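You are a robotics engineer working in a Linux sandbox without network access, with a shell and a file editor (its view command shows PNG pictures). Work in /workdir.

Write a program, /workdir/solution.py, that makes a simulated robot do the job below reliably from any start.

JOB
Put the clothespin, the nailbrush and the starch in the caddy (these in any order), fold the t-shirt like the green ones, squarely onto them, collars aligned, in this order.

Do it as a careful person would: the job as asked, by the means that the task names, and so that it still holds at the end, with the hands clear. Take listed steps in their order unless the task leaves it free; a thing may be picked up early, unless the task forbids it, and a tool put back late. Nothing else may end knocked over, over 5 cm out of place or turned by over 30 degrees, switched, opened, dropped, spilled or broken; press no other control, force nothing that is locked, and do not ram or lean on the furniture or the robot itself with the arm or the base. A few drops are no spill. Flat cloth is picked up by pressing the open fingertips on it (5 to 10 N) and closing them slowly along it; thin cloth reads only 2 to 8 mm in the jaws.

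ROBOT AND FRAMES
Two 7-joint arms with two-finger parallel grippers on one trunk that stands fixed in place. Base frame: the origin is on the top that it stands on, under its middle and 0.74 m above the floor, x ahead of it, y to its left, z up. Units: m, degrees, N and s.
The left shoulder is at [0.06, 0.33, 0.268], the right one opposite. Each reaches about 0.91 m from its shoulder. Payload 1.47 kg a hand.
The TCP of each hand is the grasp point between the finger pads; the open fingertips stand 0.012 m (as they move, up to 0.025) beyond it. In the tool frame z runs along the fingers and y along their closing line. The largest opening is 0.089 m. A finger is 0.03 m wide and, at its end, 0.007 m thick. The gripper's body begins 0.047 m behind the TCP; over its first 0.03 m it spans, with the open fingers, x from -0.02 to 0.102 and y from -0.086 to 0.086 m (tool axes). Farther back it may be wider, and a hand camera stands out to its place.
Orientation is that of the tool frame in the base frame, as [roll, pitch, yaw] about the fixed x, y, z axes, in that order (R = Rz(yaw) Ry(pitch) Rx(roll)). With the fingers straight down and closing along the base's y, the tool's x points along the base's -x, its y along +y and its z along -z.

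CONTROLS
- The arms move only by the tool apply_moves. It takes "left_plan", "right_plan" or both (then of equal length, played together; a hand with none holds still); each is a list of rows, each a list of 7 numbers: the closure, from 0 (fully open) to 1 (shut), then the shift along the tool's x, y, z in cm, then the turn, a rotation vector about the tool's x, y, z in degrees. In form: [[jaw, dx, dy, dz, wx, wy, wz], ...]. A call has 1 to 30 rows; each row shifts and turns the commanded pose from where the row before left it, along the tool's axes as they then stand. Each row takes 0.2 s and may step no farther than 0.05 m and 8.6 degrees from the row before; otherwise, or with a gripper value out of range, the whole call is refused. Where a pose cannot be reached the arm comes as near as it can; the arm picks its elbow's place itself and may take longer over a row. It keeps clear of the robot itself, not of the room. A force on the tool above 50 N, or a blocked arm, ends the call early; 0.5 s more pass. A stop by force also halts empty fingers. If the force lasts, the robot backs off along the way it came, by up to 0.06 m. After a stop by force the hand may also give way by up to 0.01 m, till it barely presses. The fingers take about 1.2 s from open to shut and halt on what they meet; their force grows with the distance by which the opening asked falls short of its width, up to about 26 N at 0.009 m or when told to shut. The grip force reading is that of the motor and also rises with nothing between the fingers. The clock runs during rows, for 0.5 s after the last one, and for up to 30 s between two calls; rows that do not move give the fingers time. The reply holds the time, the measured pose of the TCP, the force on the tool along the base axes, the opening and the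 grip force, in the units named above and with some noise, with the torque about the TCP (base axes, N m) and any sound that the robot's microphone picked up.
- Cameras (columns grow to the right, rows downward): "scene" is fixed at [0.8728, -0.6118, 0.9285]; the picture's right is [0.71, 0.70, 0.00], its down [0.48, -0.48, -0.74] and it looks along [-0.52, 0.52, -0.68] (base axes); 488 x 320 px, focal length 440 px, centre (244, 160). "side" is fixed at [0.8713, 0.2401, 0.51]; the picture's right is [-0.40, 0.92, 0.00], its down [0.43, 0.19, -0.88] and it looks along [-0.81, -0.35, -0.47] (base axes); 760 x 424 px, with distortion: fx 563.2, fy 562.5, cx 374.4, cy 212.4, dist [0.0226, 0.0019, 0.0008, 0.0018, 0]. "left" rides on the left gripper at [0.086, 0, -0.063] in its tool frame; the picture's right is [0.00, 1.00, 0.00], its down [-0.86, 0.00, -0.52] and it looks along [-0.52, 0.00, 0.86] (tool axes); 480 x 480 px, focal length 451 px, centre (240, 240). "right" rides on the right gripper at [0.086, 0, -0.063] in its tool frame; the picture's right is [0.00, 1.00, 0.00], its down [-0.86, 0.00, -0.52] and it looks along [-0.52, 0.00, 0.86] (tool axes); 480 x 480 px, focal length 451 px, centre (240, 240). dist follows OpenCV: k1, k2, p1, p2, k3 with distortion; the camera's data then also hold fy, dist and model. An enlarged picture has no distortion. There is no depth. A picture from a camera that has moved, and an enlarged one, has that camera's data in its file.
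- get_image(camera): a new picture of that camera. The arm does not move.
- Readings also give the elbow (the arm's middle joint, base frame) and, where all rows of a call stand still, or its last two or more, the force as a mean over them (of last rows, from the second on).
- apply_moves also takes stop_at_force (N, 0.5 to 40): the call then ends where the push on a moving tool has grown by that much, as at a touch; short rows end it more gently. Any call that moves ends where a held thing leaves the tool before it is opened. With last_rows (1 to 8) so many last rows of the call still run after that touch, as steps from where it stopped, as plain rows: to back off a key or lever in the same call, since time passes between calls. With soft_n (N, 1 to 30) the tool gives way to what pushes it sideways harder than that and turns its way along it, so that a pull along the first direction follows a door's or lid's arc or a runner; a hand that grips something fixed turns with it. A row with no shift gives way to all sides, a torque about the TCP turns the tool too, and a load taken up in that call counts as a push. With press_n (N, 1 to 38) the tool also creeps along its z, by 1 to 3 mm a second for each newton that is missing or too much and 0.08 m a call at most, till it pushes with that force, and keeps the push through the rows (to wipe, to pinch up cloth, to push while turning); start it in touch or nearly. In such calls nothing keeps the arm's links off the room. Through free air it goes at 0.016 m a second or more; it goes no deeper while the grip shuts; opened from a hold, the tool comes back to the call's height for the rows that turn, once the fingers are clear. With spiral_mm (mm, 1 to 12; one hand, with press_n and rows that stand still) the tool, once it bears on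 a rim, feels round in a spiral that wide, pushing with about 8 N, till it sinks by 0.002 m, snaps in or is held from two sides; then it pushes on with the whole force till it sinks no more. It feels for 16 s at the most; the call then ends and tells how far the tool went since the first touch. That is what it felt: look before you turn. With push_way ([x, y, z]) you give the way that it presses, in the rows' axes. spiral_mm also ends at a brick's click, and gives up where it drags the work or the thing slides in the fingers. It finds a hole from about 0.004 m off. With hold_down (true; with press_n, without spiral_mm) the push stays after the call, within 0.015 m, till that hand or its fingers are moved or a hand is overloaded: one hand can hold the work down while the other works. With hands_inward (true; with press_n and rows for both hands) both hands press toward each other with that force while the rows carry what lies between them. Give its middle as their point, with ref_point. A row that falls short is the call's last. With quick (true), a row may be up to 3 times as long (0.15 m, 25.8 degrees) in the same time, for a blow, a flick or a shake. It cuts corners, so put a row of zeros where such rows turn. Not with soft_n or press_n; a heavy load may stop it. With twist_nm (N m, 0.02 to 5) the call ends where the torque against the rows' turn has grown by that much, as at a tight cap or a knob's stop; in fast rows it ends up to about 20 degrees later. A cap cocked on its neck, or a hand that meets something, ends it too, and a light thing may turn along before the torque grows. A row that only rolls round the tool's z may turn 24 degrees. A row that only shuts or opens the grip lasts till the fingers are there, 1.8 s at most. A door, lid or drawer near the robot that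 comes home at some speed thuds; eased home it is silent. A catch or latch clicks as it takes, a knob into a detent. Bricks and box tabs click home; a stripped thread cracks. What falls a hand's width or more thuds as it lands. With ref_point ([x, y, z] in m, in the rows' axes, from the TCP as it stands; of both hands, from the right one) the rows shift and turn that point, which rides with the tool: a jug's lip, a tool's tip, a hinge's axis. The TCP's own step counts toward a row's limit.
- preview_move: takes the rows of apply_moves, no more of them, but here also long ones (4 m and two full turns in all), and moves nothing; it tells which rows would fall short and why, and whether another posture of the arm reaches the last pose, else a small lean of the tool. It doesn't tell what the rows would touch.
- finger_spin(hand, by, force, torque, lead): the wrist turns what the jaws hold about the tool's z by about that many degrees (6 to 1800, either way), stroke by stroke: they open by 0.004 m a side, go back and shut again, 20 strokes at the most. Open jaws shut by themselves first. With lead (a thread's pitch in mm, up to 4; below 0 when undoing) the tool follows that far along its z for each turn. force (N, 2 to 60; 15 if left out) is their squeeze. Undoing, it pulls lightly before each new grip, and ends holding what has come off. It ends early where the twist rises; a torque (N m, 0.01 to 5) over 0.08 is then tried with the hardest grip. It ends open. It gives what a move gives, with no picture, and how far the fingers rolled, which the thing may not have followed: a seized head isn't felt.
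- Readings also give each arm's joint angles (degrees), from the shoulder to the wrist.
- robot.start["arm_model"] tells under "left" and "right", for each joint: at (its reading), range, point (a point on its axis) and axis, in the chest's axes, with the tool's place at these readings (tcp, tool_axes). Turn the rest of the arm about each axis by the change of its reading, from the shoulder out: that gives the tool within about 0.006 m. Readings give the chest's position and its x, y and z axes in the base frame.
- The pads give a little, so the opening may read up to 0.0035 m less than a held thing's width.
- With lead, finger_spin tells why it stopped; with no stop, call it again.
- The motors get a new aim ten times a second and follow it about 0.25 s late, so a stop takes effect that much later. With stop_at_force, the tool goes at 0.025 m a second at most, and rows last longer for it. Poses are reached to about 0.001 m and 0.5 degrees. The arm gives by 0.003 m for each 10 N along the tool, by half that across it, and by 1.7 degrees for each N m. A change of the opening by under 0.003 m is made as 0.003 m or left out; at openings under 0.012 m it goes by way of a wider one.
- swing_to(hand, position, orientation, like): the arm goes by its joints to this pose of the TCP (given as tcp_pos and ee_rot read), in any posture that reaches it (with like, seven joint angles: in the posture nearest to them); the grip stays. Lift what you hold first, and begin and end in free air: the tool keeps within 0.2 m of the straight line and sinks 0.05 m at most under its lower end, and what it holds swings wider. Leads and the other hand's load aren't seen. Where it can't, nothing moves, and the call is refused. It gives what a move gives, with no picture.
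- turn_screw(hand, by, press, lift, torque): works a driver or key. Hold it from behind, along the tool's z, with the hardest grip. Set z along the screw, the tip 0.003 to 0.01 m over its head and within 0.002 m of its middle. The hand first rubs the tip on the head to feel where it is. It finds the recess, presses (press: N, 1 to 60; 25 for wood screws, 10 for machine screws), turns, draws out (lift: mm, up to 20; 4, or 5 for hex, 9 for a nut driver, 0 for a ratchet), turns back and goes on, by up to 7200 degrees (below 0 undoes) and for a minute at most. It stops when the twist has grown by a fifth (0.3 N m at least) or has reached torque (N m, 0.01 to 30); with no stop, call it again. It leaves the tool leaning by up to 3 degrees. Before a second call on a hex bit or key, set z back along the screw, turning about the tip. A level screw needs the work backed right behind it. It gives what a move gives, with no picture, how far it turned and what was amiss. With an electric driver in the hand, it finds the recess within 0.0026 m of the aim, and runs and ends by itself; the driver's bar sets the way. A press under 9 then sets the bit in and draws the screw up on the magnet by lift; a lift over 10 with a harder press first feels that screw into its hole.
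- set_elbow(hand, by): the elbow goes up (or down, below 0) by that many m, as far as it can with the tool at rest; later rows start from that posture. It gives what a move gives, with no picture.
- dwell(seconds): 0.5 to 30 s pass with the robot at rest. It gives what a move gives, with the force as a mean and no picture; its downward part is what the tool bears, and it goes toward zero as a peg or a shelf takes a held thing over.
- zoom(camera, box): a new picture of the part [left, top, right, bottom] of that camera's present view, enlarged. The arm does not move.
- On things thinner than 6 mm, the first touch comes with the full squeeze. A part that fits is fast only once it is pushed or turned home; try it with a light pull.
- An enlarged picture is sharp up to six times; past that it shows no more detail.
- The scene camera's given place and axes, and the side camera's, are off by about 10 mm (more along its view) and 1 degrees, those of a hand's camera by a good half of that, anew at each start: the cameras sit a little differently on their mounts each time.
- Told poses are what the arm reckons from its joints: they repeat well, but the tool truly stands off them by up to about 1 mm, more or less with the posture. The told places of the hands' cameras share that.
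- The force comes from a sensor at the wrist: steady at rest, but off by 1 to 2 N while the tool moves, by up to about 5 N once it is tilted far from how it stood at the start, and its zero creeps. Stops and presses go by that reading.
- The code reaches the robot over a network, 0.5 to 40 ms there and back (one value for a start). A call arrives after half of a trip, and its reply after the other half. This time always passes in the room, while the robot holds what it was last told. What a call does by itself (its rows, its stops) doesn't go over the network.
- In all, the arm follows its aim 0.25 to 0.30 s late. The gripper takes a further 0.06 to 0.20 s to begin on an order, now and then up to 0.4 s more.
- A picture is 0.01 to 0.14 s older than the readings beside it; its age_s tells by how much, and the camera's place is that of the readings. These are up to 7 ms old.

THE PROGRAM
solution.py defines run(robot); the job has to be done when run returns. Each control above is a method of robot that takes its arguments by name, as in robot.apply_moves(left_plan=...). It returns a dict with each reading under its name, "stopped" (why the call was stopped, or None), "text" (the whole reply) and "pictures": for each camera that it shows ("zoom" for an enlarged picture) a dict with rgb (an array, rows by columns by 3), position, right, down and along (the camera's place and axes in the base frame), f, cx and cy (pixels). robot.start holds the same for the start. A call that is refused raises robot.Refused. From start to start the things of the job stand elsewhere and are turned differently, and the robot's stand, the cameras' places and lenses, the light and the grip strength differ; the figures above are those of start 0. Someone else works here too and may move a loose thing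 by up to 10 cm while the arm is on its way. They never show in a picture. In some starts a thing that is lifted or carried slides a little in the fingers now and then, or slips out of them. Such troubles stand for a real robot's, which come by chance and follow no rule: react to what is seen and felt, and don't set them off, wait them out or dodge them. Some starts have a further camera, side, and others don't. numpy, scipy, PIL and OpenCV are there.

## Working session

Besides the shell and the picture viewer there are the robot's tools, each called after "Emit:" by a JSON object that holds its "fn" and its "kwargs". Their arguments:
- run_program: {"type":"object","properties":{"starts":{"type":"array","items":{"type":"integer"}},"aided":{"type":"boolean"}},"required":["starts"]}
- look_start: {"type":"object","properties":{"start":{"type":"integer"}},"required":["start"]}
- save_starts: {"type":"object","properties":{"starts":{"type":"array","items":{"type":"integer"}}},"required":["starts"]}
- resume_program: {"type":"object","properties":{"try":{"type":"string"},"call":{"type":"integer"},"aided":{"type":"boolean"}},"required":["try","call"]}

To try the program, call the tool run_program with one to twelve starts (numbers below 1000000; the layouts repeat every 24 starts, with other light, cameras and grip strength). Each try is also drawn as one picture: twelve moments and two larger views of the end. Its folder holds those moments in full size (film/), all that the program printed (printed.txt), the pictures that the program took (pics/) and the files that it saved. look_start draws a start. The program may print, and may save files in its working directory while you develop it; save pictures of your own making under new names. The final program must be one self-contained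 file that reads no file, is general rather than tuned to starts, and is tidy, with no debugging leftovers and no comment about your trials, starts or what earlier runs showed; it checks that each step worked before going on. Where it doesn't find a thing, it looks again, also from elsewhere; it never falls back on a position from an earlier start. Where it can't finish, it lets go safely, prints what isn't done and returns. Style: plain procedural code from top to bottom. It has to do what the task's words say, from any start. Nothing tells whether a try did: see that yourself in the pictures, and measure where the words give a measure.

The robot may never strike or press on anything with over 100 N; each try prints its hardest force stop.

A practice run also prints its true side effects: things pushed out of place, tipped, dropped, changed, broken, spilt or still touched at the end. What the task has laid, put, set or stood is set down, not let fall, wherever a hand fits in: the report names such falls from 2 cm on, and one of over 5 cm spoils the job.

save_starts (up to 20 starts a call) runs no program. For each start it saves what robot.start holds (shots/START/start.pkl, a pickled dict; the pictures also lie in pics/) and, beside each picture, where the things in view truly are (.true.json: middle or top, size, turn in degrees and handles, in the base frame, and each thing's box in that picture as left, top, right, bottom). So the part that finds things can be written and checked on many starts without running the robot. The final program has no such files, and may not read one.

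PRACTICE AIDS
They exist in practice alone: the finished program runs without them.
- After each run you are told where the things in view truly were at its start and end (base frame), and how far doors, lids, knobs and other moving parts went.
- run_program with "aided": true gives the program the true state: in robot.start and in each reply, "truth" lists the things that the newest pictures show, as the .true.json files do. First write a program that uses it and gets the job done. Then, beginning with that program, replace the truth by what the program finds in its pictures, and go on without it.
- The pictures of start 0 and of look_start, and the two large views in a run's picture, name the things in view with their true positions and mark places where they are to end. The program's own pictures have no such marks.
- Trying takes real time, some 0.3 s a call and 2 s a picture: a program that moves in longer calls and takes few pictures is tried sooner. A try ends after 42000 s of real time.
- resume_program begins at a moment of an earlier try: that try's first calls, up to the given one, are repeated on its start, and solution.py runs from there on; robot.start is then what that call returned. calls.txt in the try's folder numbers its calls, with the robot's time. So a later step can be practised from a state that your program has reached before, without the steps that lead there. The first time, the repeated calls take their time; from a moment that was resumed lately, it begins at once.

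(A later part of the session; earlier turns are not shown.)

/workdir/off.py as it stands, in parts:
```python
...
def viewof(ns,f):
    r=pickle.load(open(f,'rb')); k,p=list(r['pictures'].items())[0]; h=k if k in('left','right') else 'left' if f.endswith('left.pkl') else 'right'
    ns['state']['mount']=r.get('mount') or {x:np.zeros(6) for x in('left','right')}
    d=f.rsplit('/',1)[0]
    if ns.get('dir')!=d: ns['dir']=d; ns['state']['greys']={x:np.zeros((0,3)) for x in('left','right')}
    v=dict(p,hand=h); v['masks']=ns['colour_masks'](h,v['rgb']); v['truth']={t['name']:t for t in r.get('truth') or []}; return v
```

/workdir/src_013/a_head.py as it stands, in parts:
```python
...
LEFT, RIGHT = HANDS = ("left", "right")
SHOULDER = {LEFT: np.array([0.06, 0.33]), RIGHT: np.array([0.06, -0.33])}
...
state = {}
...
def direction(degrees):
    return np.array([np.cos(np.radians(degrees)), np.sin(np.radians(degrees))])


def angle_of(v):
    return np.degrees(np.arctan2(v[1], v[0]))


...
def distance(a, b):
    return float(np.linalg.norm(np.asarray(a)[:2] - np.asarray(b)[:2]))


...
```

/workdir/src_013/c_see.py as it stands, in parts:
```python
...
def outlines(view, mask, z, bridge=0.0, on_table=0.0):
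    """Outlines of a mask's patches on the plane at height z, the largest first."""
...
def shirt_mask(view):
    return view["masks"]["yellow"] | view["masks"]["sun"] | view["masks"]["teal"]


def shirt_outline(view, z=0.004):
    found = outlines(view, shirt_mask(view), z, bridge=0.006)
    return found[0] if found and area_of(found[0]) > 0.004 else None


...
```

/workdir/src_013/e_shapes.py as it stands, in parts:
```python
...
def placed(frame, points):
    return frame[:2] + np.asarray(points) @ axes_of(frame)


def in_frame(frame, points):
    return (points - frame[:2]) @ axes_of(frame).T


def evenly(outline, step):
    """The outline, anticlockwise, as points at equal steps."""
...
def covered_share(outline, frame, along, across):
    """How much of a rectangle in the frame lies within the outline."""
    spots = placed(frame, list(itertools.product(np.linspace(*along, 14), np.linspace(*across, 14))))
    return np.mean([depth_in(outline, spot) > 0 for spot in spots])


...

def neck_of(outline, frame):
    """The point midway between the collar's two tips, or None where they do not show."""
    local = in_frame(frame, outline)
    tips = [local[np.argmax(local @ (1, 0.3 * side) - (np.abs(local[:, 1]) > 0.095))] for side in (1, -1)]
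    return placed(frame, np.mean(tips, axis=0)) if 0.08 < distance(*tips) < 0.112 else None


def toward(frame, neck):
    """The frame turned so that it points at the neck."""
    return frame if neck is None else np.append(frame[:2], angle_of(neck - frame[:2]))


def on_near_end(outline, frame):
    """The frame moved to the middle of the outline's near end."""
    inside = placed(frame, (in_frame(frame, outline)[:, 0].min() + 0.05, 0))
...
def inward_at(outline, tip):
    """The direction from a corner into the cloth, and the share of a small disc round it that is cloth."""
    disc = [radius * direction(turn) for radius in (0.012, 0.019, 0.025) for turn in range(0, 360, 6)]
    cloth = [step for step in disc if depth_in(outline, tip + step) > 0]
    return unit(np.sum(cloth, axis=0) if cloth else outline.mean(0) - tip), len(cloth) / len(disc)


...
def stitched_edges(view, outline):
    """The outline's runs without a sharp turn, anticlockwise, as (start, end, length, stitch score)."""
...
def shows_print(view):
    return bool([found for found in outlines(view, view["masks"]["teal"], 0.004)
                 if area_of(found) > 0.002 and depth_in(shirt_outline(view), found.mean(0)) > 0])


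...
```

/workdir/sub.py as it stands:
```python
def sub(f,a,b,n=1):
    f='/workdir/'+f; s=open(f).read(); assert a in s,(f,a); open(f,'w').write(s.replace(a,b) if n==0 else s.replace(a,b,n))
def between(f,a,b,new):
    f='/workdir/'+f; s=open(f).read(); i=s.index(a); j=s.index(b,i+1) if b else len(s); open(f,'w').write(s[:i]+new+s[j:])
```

View /workdir/view/a.png

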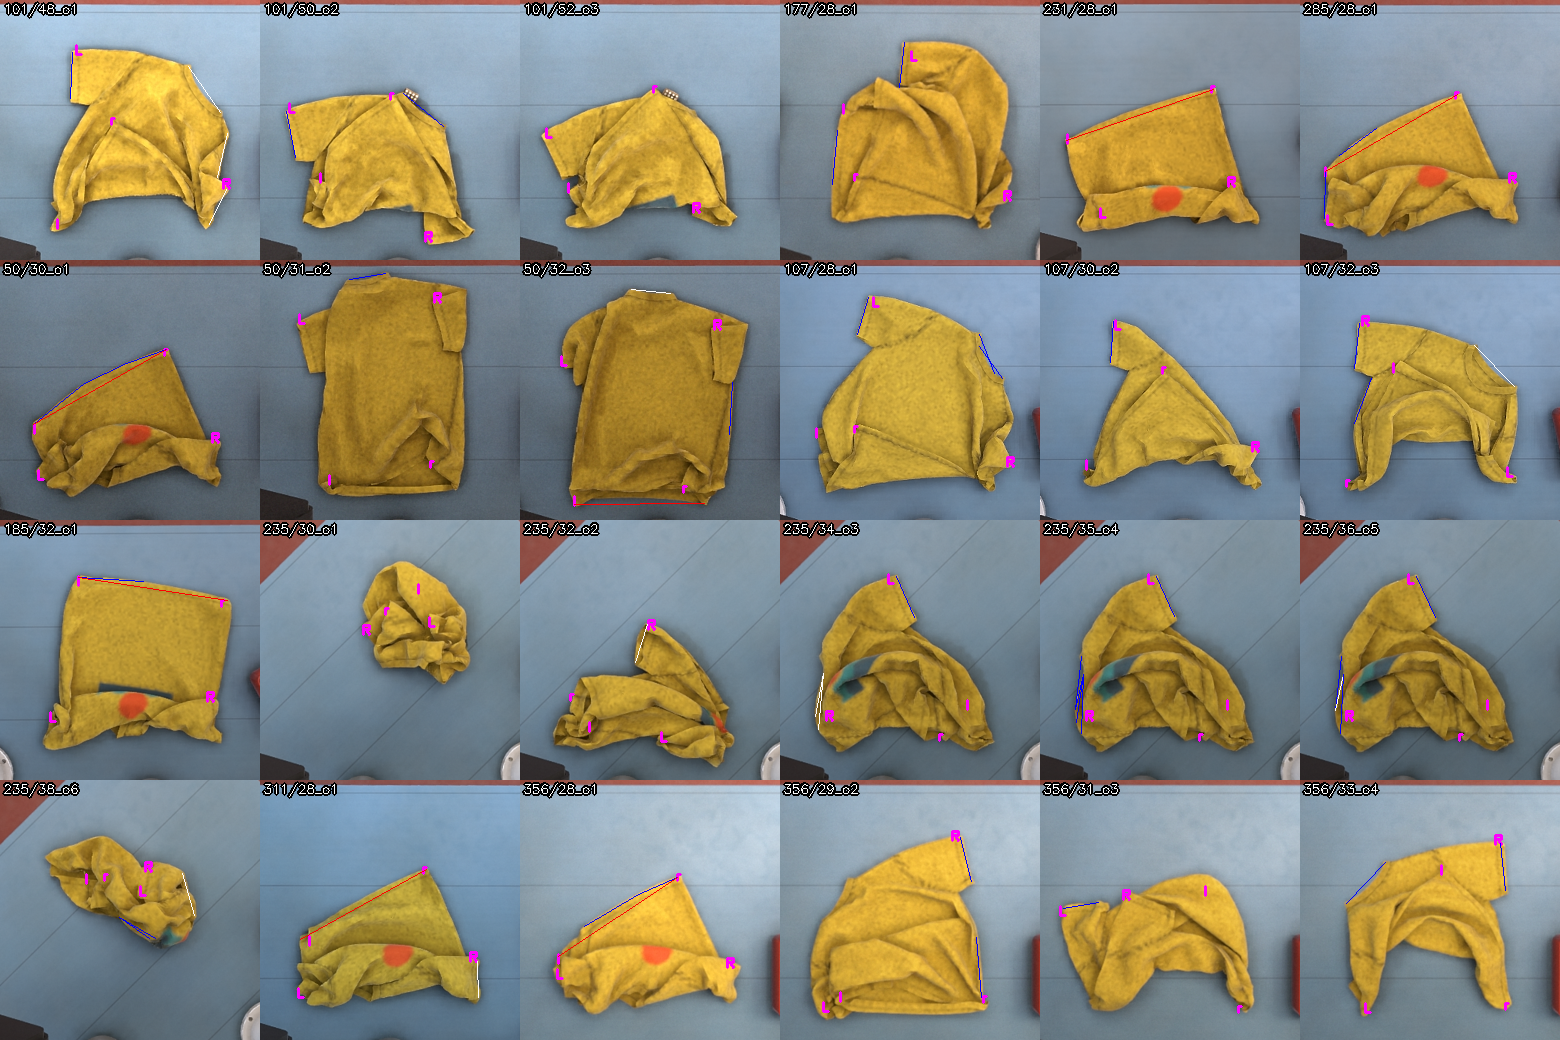

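```bash
cd /workdir && cat sub.py && python3 - <<'E'
from sub import *
f='src/e_shapes.py'
between(f,'def free_corners(','def shows_print(','''def corners_of(outline):
    return cv2.convexHull(cv2.approxPolyDP(np.float32(outline * 1000), 4, True))[:, 0] / 1000


def find_cuff(view, outline):
    """The two ends of the likeliest cuff in the outline, a short stitched edge between sharp corners, or nothing."""
    edges = [(a, b) for a, b, length, score in stitched_edges(view, outline) if length < 0.125 and 0.03 < score < 0.19]
    bluntness = [sorted(inward_at(outline, end)[1] for end in ends) for ends in edges]
    cuffs = [(sum(blunt), k) for k, blunt in enumerate(bluntness) if blunt[0] < 0.34]
    return edges[min(cuffs)[1]] if cuffs else ()


def find_cuffs(view, outline):
    """The corner of a cuff and the one farthest from it, which is the other cuff's, or None where they lie close."""
    pairs = itertools.product(find_cuff(view, outline), corners_of(outline))
    return max((pair for pair in pairs if distance(*pair) > 0.3), key=lambda pair: distance(*pair), default=None)


def free_corners(view, outline, favourite=None):
    """The outline's corners, first those that are sharp, belong to a cuff and lie near the right arm or a favourite."""
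    cuff = find_cuff(view, outline)
    goal, cuff_bonus = (SHOULDER[RIGHT], 0.15) if favourite is None else (favourite, 0.4)
    return sorted(corners_of(outline), key=lambda corner: inward_at(outline, corner)[1] + 0.8 * distance(corner, goal)
                  - cuff_bonus * any(distance(corner, end) < 0.012 for end in cuff))


''')
E
./tcuff.py 6 '01[0-3]_*/*_o[1-9]_left' >/dev/null; cp view/a.png view/b.png
cat > tfirst.py <<'E'
from tends import *
import importlib
old={}; exec(''.join(open('/workdir/src_013/'+p).read() for p in('a_head.py','b_move.py','c_see.py','e_shapes.py')),old); old['state']=state
for f in sorted(glob.glob('runs/01[23]_*/*_o0_left.pkl')):
    d=f.rsplit('/',1)[0]
    for g in sorted(glob.glob(d+'/0[1-4]_*left.pkl')): viewof(ns,g)
    v=viewof(ns,f); o=shirt_outline(v); a=free_corners(v,o)[0]; b=old['free_corners'](v,o)[0]; R=np.array(v['truth']['yellow t-shirt']['own_corners'][3][:2]); c=np.array(v['truth']['yellow t-shirt']['centre'][:2])
    fr=np.append(c,angle_of(R-c)); print(d[5:],in_frame(fr,a).round(3),'same' if distance(a,b)<.002 else in_frame(fr,b).round(3),len(find_cuff(v,o)),find_cuffs(v,o))
E
python3 tfirst.py
```

```text
def sub(f,a,b,n=1):
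    f='/workdir/'+f; s=open(f).read(); assert a in s,(f,a); open(f,'w').write(s.replace(a,b) if n==0 else s.replace(a,b,n))
def between(f,a,b,new):
    f='/workdir/'+f; s=open(f).read(); i=s.index(a); j=s.index(b,i+1) if b else len(s); open(f,'w').write(s[:i]+new+s[j:])
012_start101 [ 0.105 -0.072] same 0 None
012_start126 [-0.099 -0.005] [ 0.106 -0.069] 0 None
012_start151 [ 0.102 -0.072] same 0 None
012_start177 [ 0.105 -0.076] same 2 None
012_start204 [ 0.105 -0.072] same 2 None
012_start231 [ 0.105 -0.07 ] same 0 None
012_start256 [ 0.102 -0.074] same 2 None
012_start285 [ 0.104 -0.069] same 2 None
012_start289 [ 0.102 -0.073] same 0 None
012_start312 [ 0.106 -0.075] same 2 None
012_start50 [-0.101 -0.003] [ 0.105 -0.071] 0 None
012_start50 [ 0.003 -0.14 ] same 2 None
012_start75 [ 0.105 -0.075] same 2 None
013_start107 [ 0.016 -0.118] [ 0.103 -0.07 ] 0 None
013_start133 [ 0.103 -0.072] same 0 None
013_start158 [ 0.103 -0.072] same 0 None
013_start185 [ 0.104 -0.073] same 0 None
013_start210 [-0.101 -0.004] [ 0.105 -0.069] 0 None
013_start235 [-0.094  0.037] same 0 None
013_start28 [-0.104 -0.003] [ 0.104 -0.07 ] 0 None
013_start286 [ 0.105 -0.068] same 0 None
013_start311 [ 0.104 -0.072] same 0 None
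013_start311 [-0.126  0.014] same 2 None
013_start356 [ 0.104 -0.075] same 0 None
013_start56 [ 0.105 -0.068] same 2 None
013_start82 [ 0.106 -0.069] same 2 None
```

View /workdir/view/b.png

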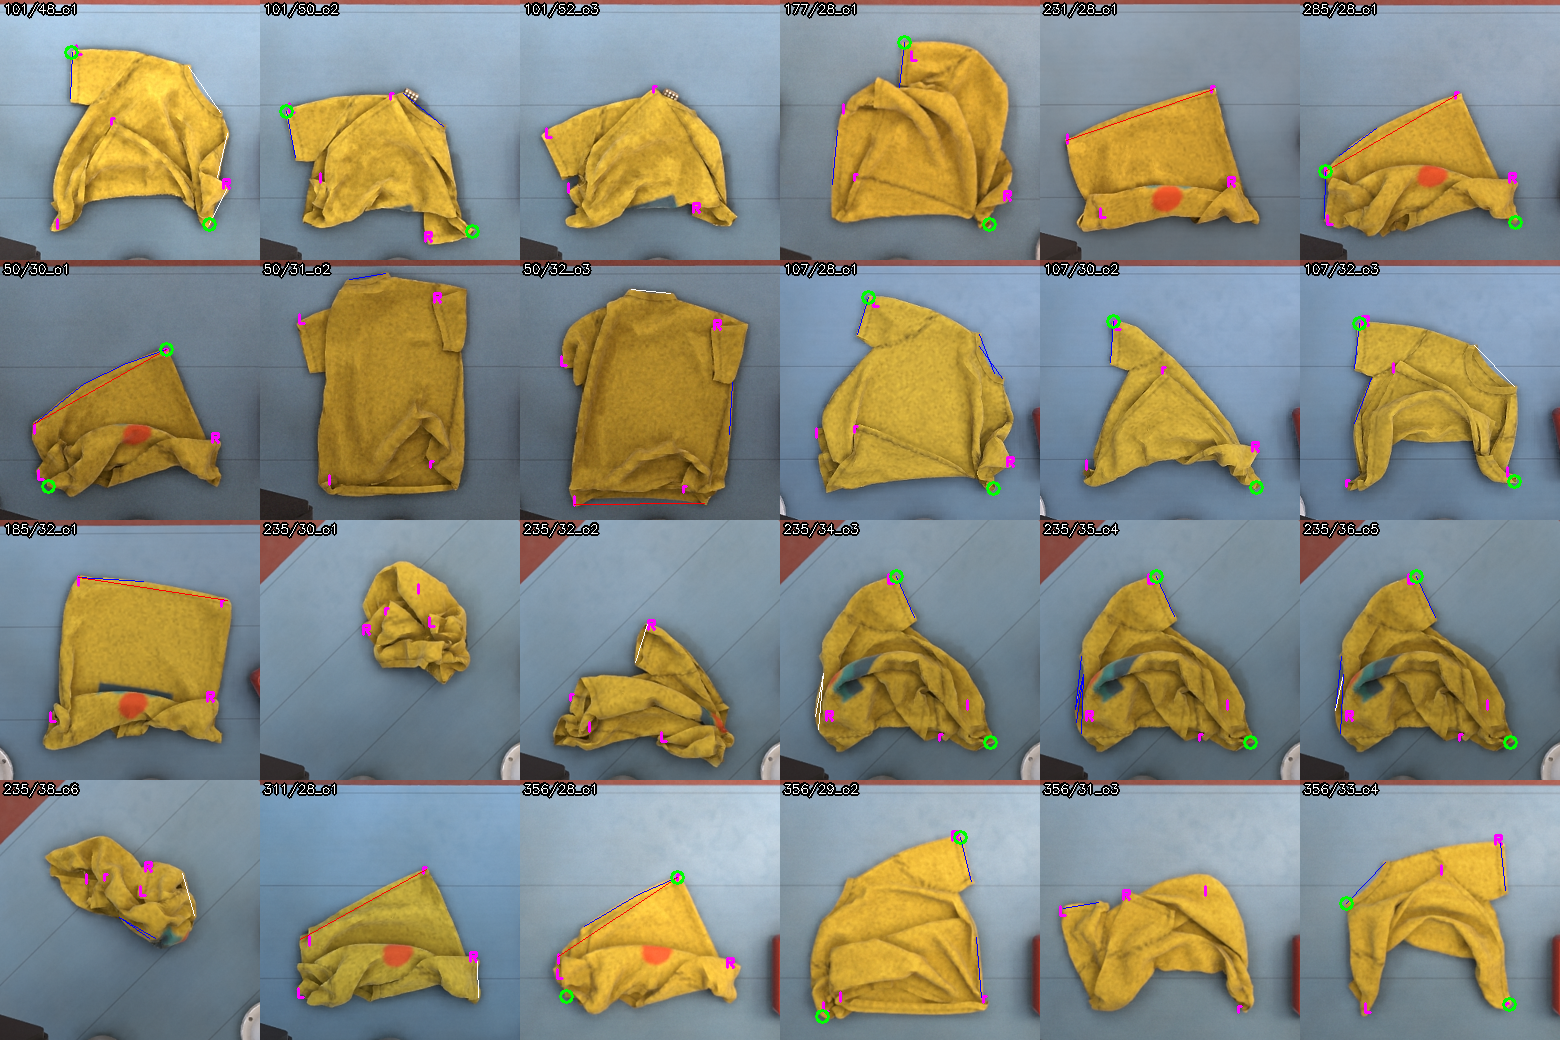

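```bash
cd /workdir && python3 - <<'E'
from sub import *
f='src/e_shapes.py'
between(f,'def find_cuff(','def shows_print(','''def cuff_edges(view, outline):
    return [(a, b) for a, b, length, score in stitched_edges(view, outline) if length < 0.125 and 0.035 < score < 0.115]


def find_cuffs(view, outline):
    """The corner of a sleeve that sticks out and the corner farthest from it, which is the other cuff's, or None."""
    def hemmed_in(ends):
        frame, width = np.append(ends[0], angle_of(ends[1] - ends[0])), distance(*ends)
        return sum(covered_share(outline, frame, (start, start + 0.015), (0.015, 0.035)) for start in (-0.027, width + 0.012))

    cuff = min((ends for ends in cuff_edges(view, outline) if hemmed_in(ends) < 0.8), key=hemmed_in, default=())
    pairs = [pair for pair in itertools.product(cuff, corners_of(outline)) if distance(*pair) > 0.3]
    return max(pairs, key=lambda pair: distance(*pair), default=None)


def free_corners(view, outline, favourite=None):
    """The outline's corners, first those that are sharp, belong to a cuff and lie near the right arm or a favourite."""
    cuff_ends = [end for ends in cuff_edges(view, outline) for end in ends]
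    goal, cuff_bonus = (SHOULDER[RIGHT], 0.15) if favourite is None else (favourite, 0.4)
    return sorted(corners_of(outline), key=lambda corner: inward_at(outline, corner)[1] + 0.8 * distance(corner, goal)
                  - cuff_bonus * any(distance(corner, end) < 0.012 for end in cuff_ends))


''')
between(f,'def neck_of(','def toward(','''def neck_of(outline, frame):
    """The point midway between the collar's two tips, or None where they do not stand out."""
    local = in_frame(frame, evenly(outline, 0.001))
    acrosses = np.arange(-0.12, 0.1201, 0.002)
    reach = np.array([local[np.abs(local[:, 1] - across) < 0.004, 0].max(initial=-1) for across in acrosses])
    reach = np.maximum(reach, reach.max() - 0.04)
    rises = sum(np.roll(reach, 25 * side) - (np.roll(reach, 13 * side) + np.roll(reach, 35 * side)) / 2 for side in (1, -1))
    rises = np.where(np.abs(acrosses) < 0.051, gaussian_filter1d(rises, 1.5), 0)
    k = rises.argmax()
    state["dbg"] = rises[k]  # DEV
    return placed(frame, ((reach[k - 25] + reach[k + 25]) / 2, acrosses[k])) if rises[k] > 0.008 else None


''')
sub('tfirst.py','len(find_cuff(v,o))','len(cuff_edges(v,o))')
E
./tcuff.py 6 '01[0-3]_*/*_o[1-9]_left' >/dev/null; cp view/a.png view/b.png; python3 tfirst.py | grep -v "same . None"
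cat > tneck.py <<'E'
from tends import *
old={}; exec(''.join(open('/workdir/src_013/'+p).read() for p in('a_head.py','b_move.py','c_see.py','e_shapes.py')),old); old['state']=state
for d in sorted(glob.glob('runs/01[2-9]_*')):
    fs=[f for f in sorted(glob.glob(d+'/*_left.pkl'))]; out=[]
    for g in sorted(glob.glob(d+'/0[1-4]_*left.pkl')): viewof(ns,g)
    for f in fs:
        tagn=f.split('_')[-2]
        if tagn not in('o2','o3','side1','side2','lay','cross'): continue
        v=viewof(ns,f); t=v['truth'].get('yellow t-shirt')
        if not t or tagn[0]=='o' and t['lies_open']<.8: continue
        z=.058 if tagn=='lay' else .004; O=outlines(v,shirt_mask(v),z,bridge=.045 if tagn=='lay' else .006)[0]; K=np.array(t['neck'][:2]); c=np.array(t['centre'][:2]); a=angle_of(K-c); fr=np.append(K-.3*direction(a),a)
        n=neck_of(O,fr); m=old['neck_of'](O,fr)
        out.append(f"{tagn} {state['dbg']*1000:.0f} "+' '.join('--' if x is None else f"{in_frame(fr,x)[1]*1000:+.0f}" for x in(n,m)))
    print(d[5:].ljust(13),' | '.join(out))
E
python3 tneck.py
```

```text
012_start101  
012_start126  o2 19 +0 -0 | side1 19 -2 +0 | side2 19 +0 +1 | cross 19 +0 +0 | lay 21 +2 +2
012_start151  o2 20 -2 -2 | side1 21 -4 -3 | side2 20 -2 -1 | cross 15 -4 -- | lay 16 +4 --
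012_start177  o3 20 -4 -4 | side1 21 -4 -4 | side2 19 -4 -4 | cross 18 -2 -4 | lay 21 -2 -0
012_start204  o2 21 +0 +0 | side1 22 -2 -2 | side2 22 -2 -1 | cross 18 -2 -- | lay 17 +2 --
012_start231  o2 19 +0 +0 | side1 20 +0 +0 | side2 20 +2 +1 | cross 19 +2 +2 | lay 19 -2 -1
012_start256  o2 23 -4 -2 | side1 23 -4 -4 | side2 22 -2 -2 | cross 21 -2 -2 | lay 18 +2 +0
012_start285  o2 16 +0 +0 | side1 19 +0 +1 | side2 29 -4 +2 | cross 24 -2 +1 | lay 17 +6 +4
012_start289  o2 22 -2 -1 | side1 25 -2 -1 | side2 23 +0 +0 | cross 23 +0 +1 | lay 16 +0 +1
012_start312  o2 20 -2 -3 | side1 20 -2 -2 | side1 21 -2 -3 | side2 21 +0 +0 | cross 16 -8 -- | lay 19 +2 +2
012_start50   side1 9 -18 -- | side2 13 -16 -- | cross 8 -- --
012_start75   o2 20 -2 -1 | side1 20 -2 -2 | side2 21 -2 -1 | cross 21 +0 -1 | lay 20 -2 -1
013_start107  
013_start133  o2 20 -4 -4 | side1 20 -4 -4 | side2 21 -4 -3 | cross 21 -4 -4 | lay 21 +2 +0
013_start158  o2 20 +0 +0 | side1 20 -4 -3 | side2 19 -4 -3 | cross 19 -4 -2 | lay 20 +4 +2
013_start185  o2 16 +0 -0 | side1 17 +0 -2 | side2 18 +0 -1 | cross 20 +0 +0 | lay 16 +2 --
013_start210  o2 20 +2 +2 | side1 21 +0 +1 | side2 20 +2 +3 | cross 19 +2 +3 | lay 18 -2 --
013_start235  
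013_start28   o2 17 -2 -1 | side1 18 -2 -2 | side2 19 -2 +0 | cross 18 +0 +0 | lay 20 +2 +1
013_start286  o2 19 +0 -0 | side1 21 +0 -1 | side2 20 +0 +0 | cross 21 +0 +1 | lay 20 +2 +1
013_start311  o2 19 +0 -0 | side1 19 -2 -2 | side2 19 -2 -1 | cross 20 -2 -1
013_start356  
013_start56   o2 21 +0 +1 | side1 20 +2 +1 | side2 20 +2 +1 | cross 21 +0 +2 | lay 21 +0 -0
013_start82   o2 22 -2 -2 | side1 22 -2 -3 | side2 23 +4 -1 | cross 21 -2 -1 | lay 20 +0 +0
```

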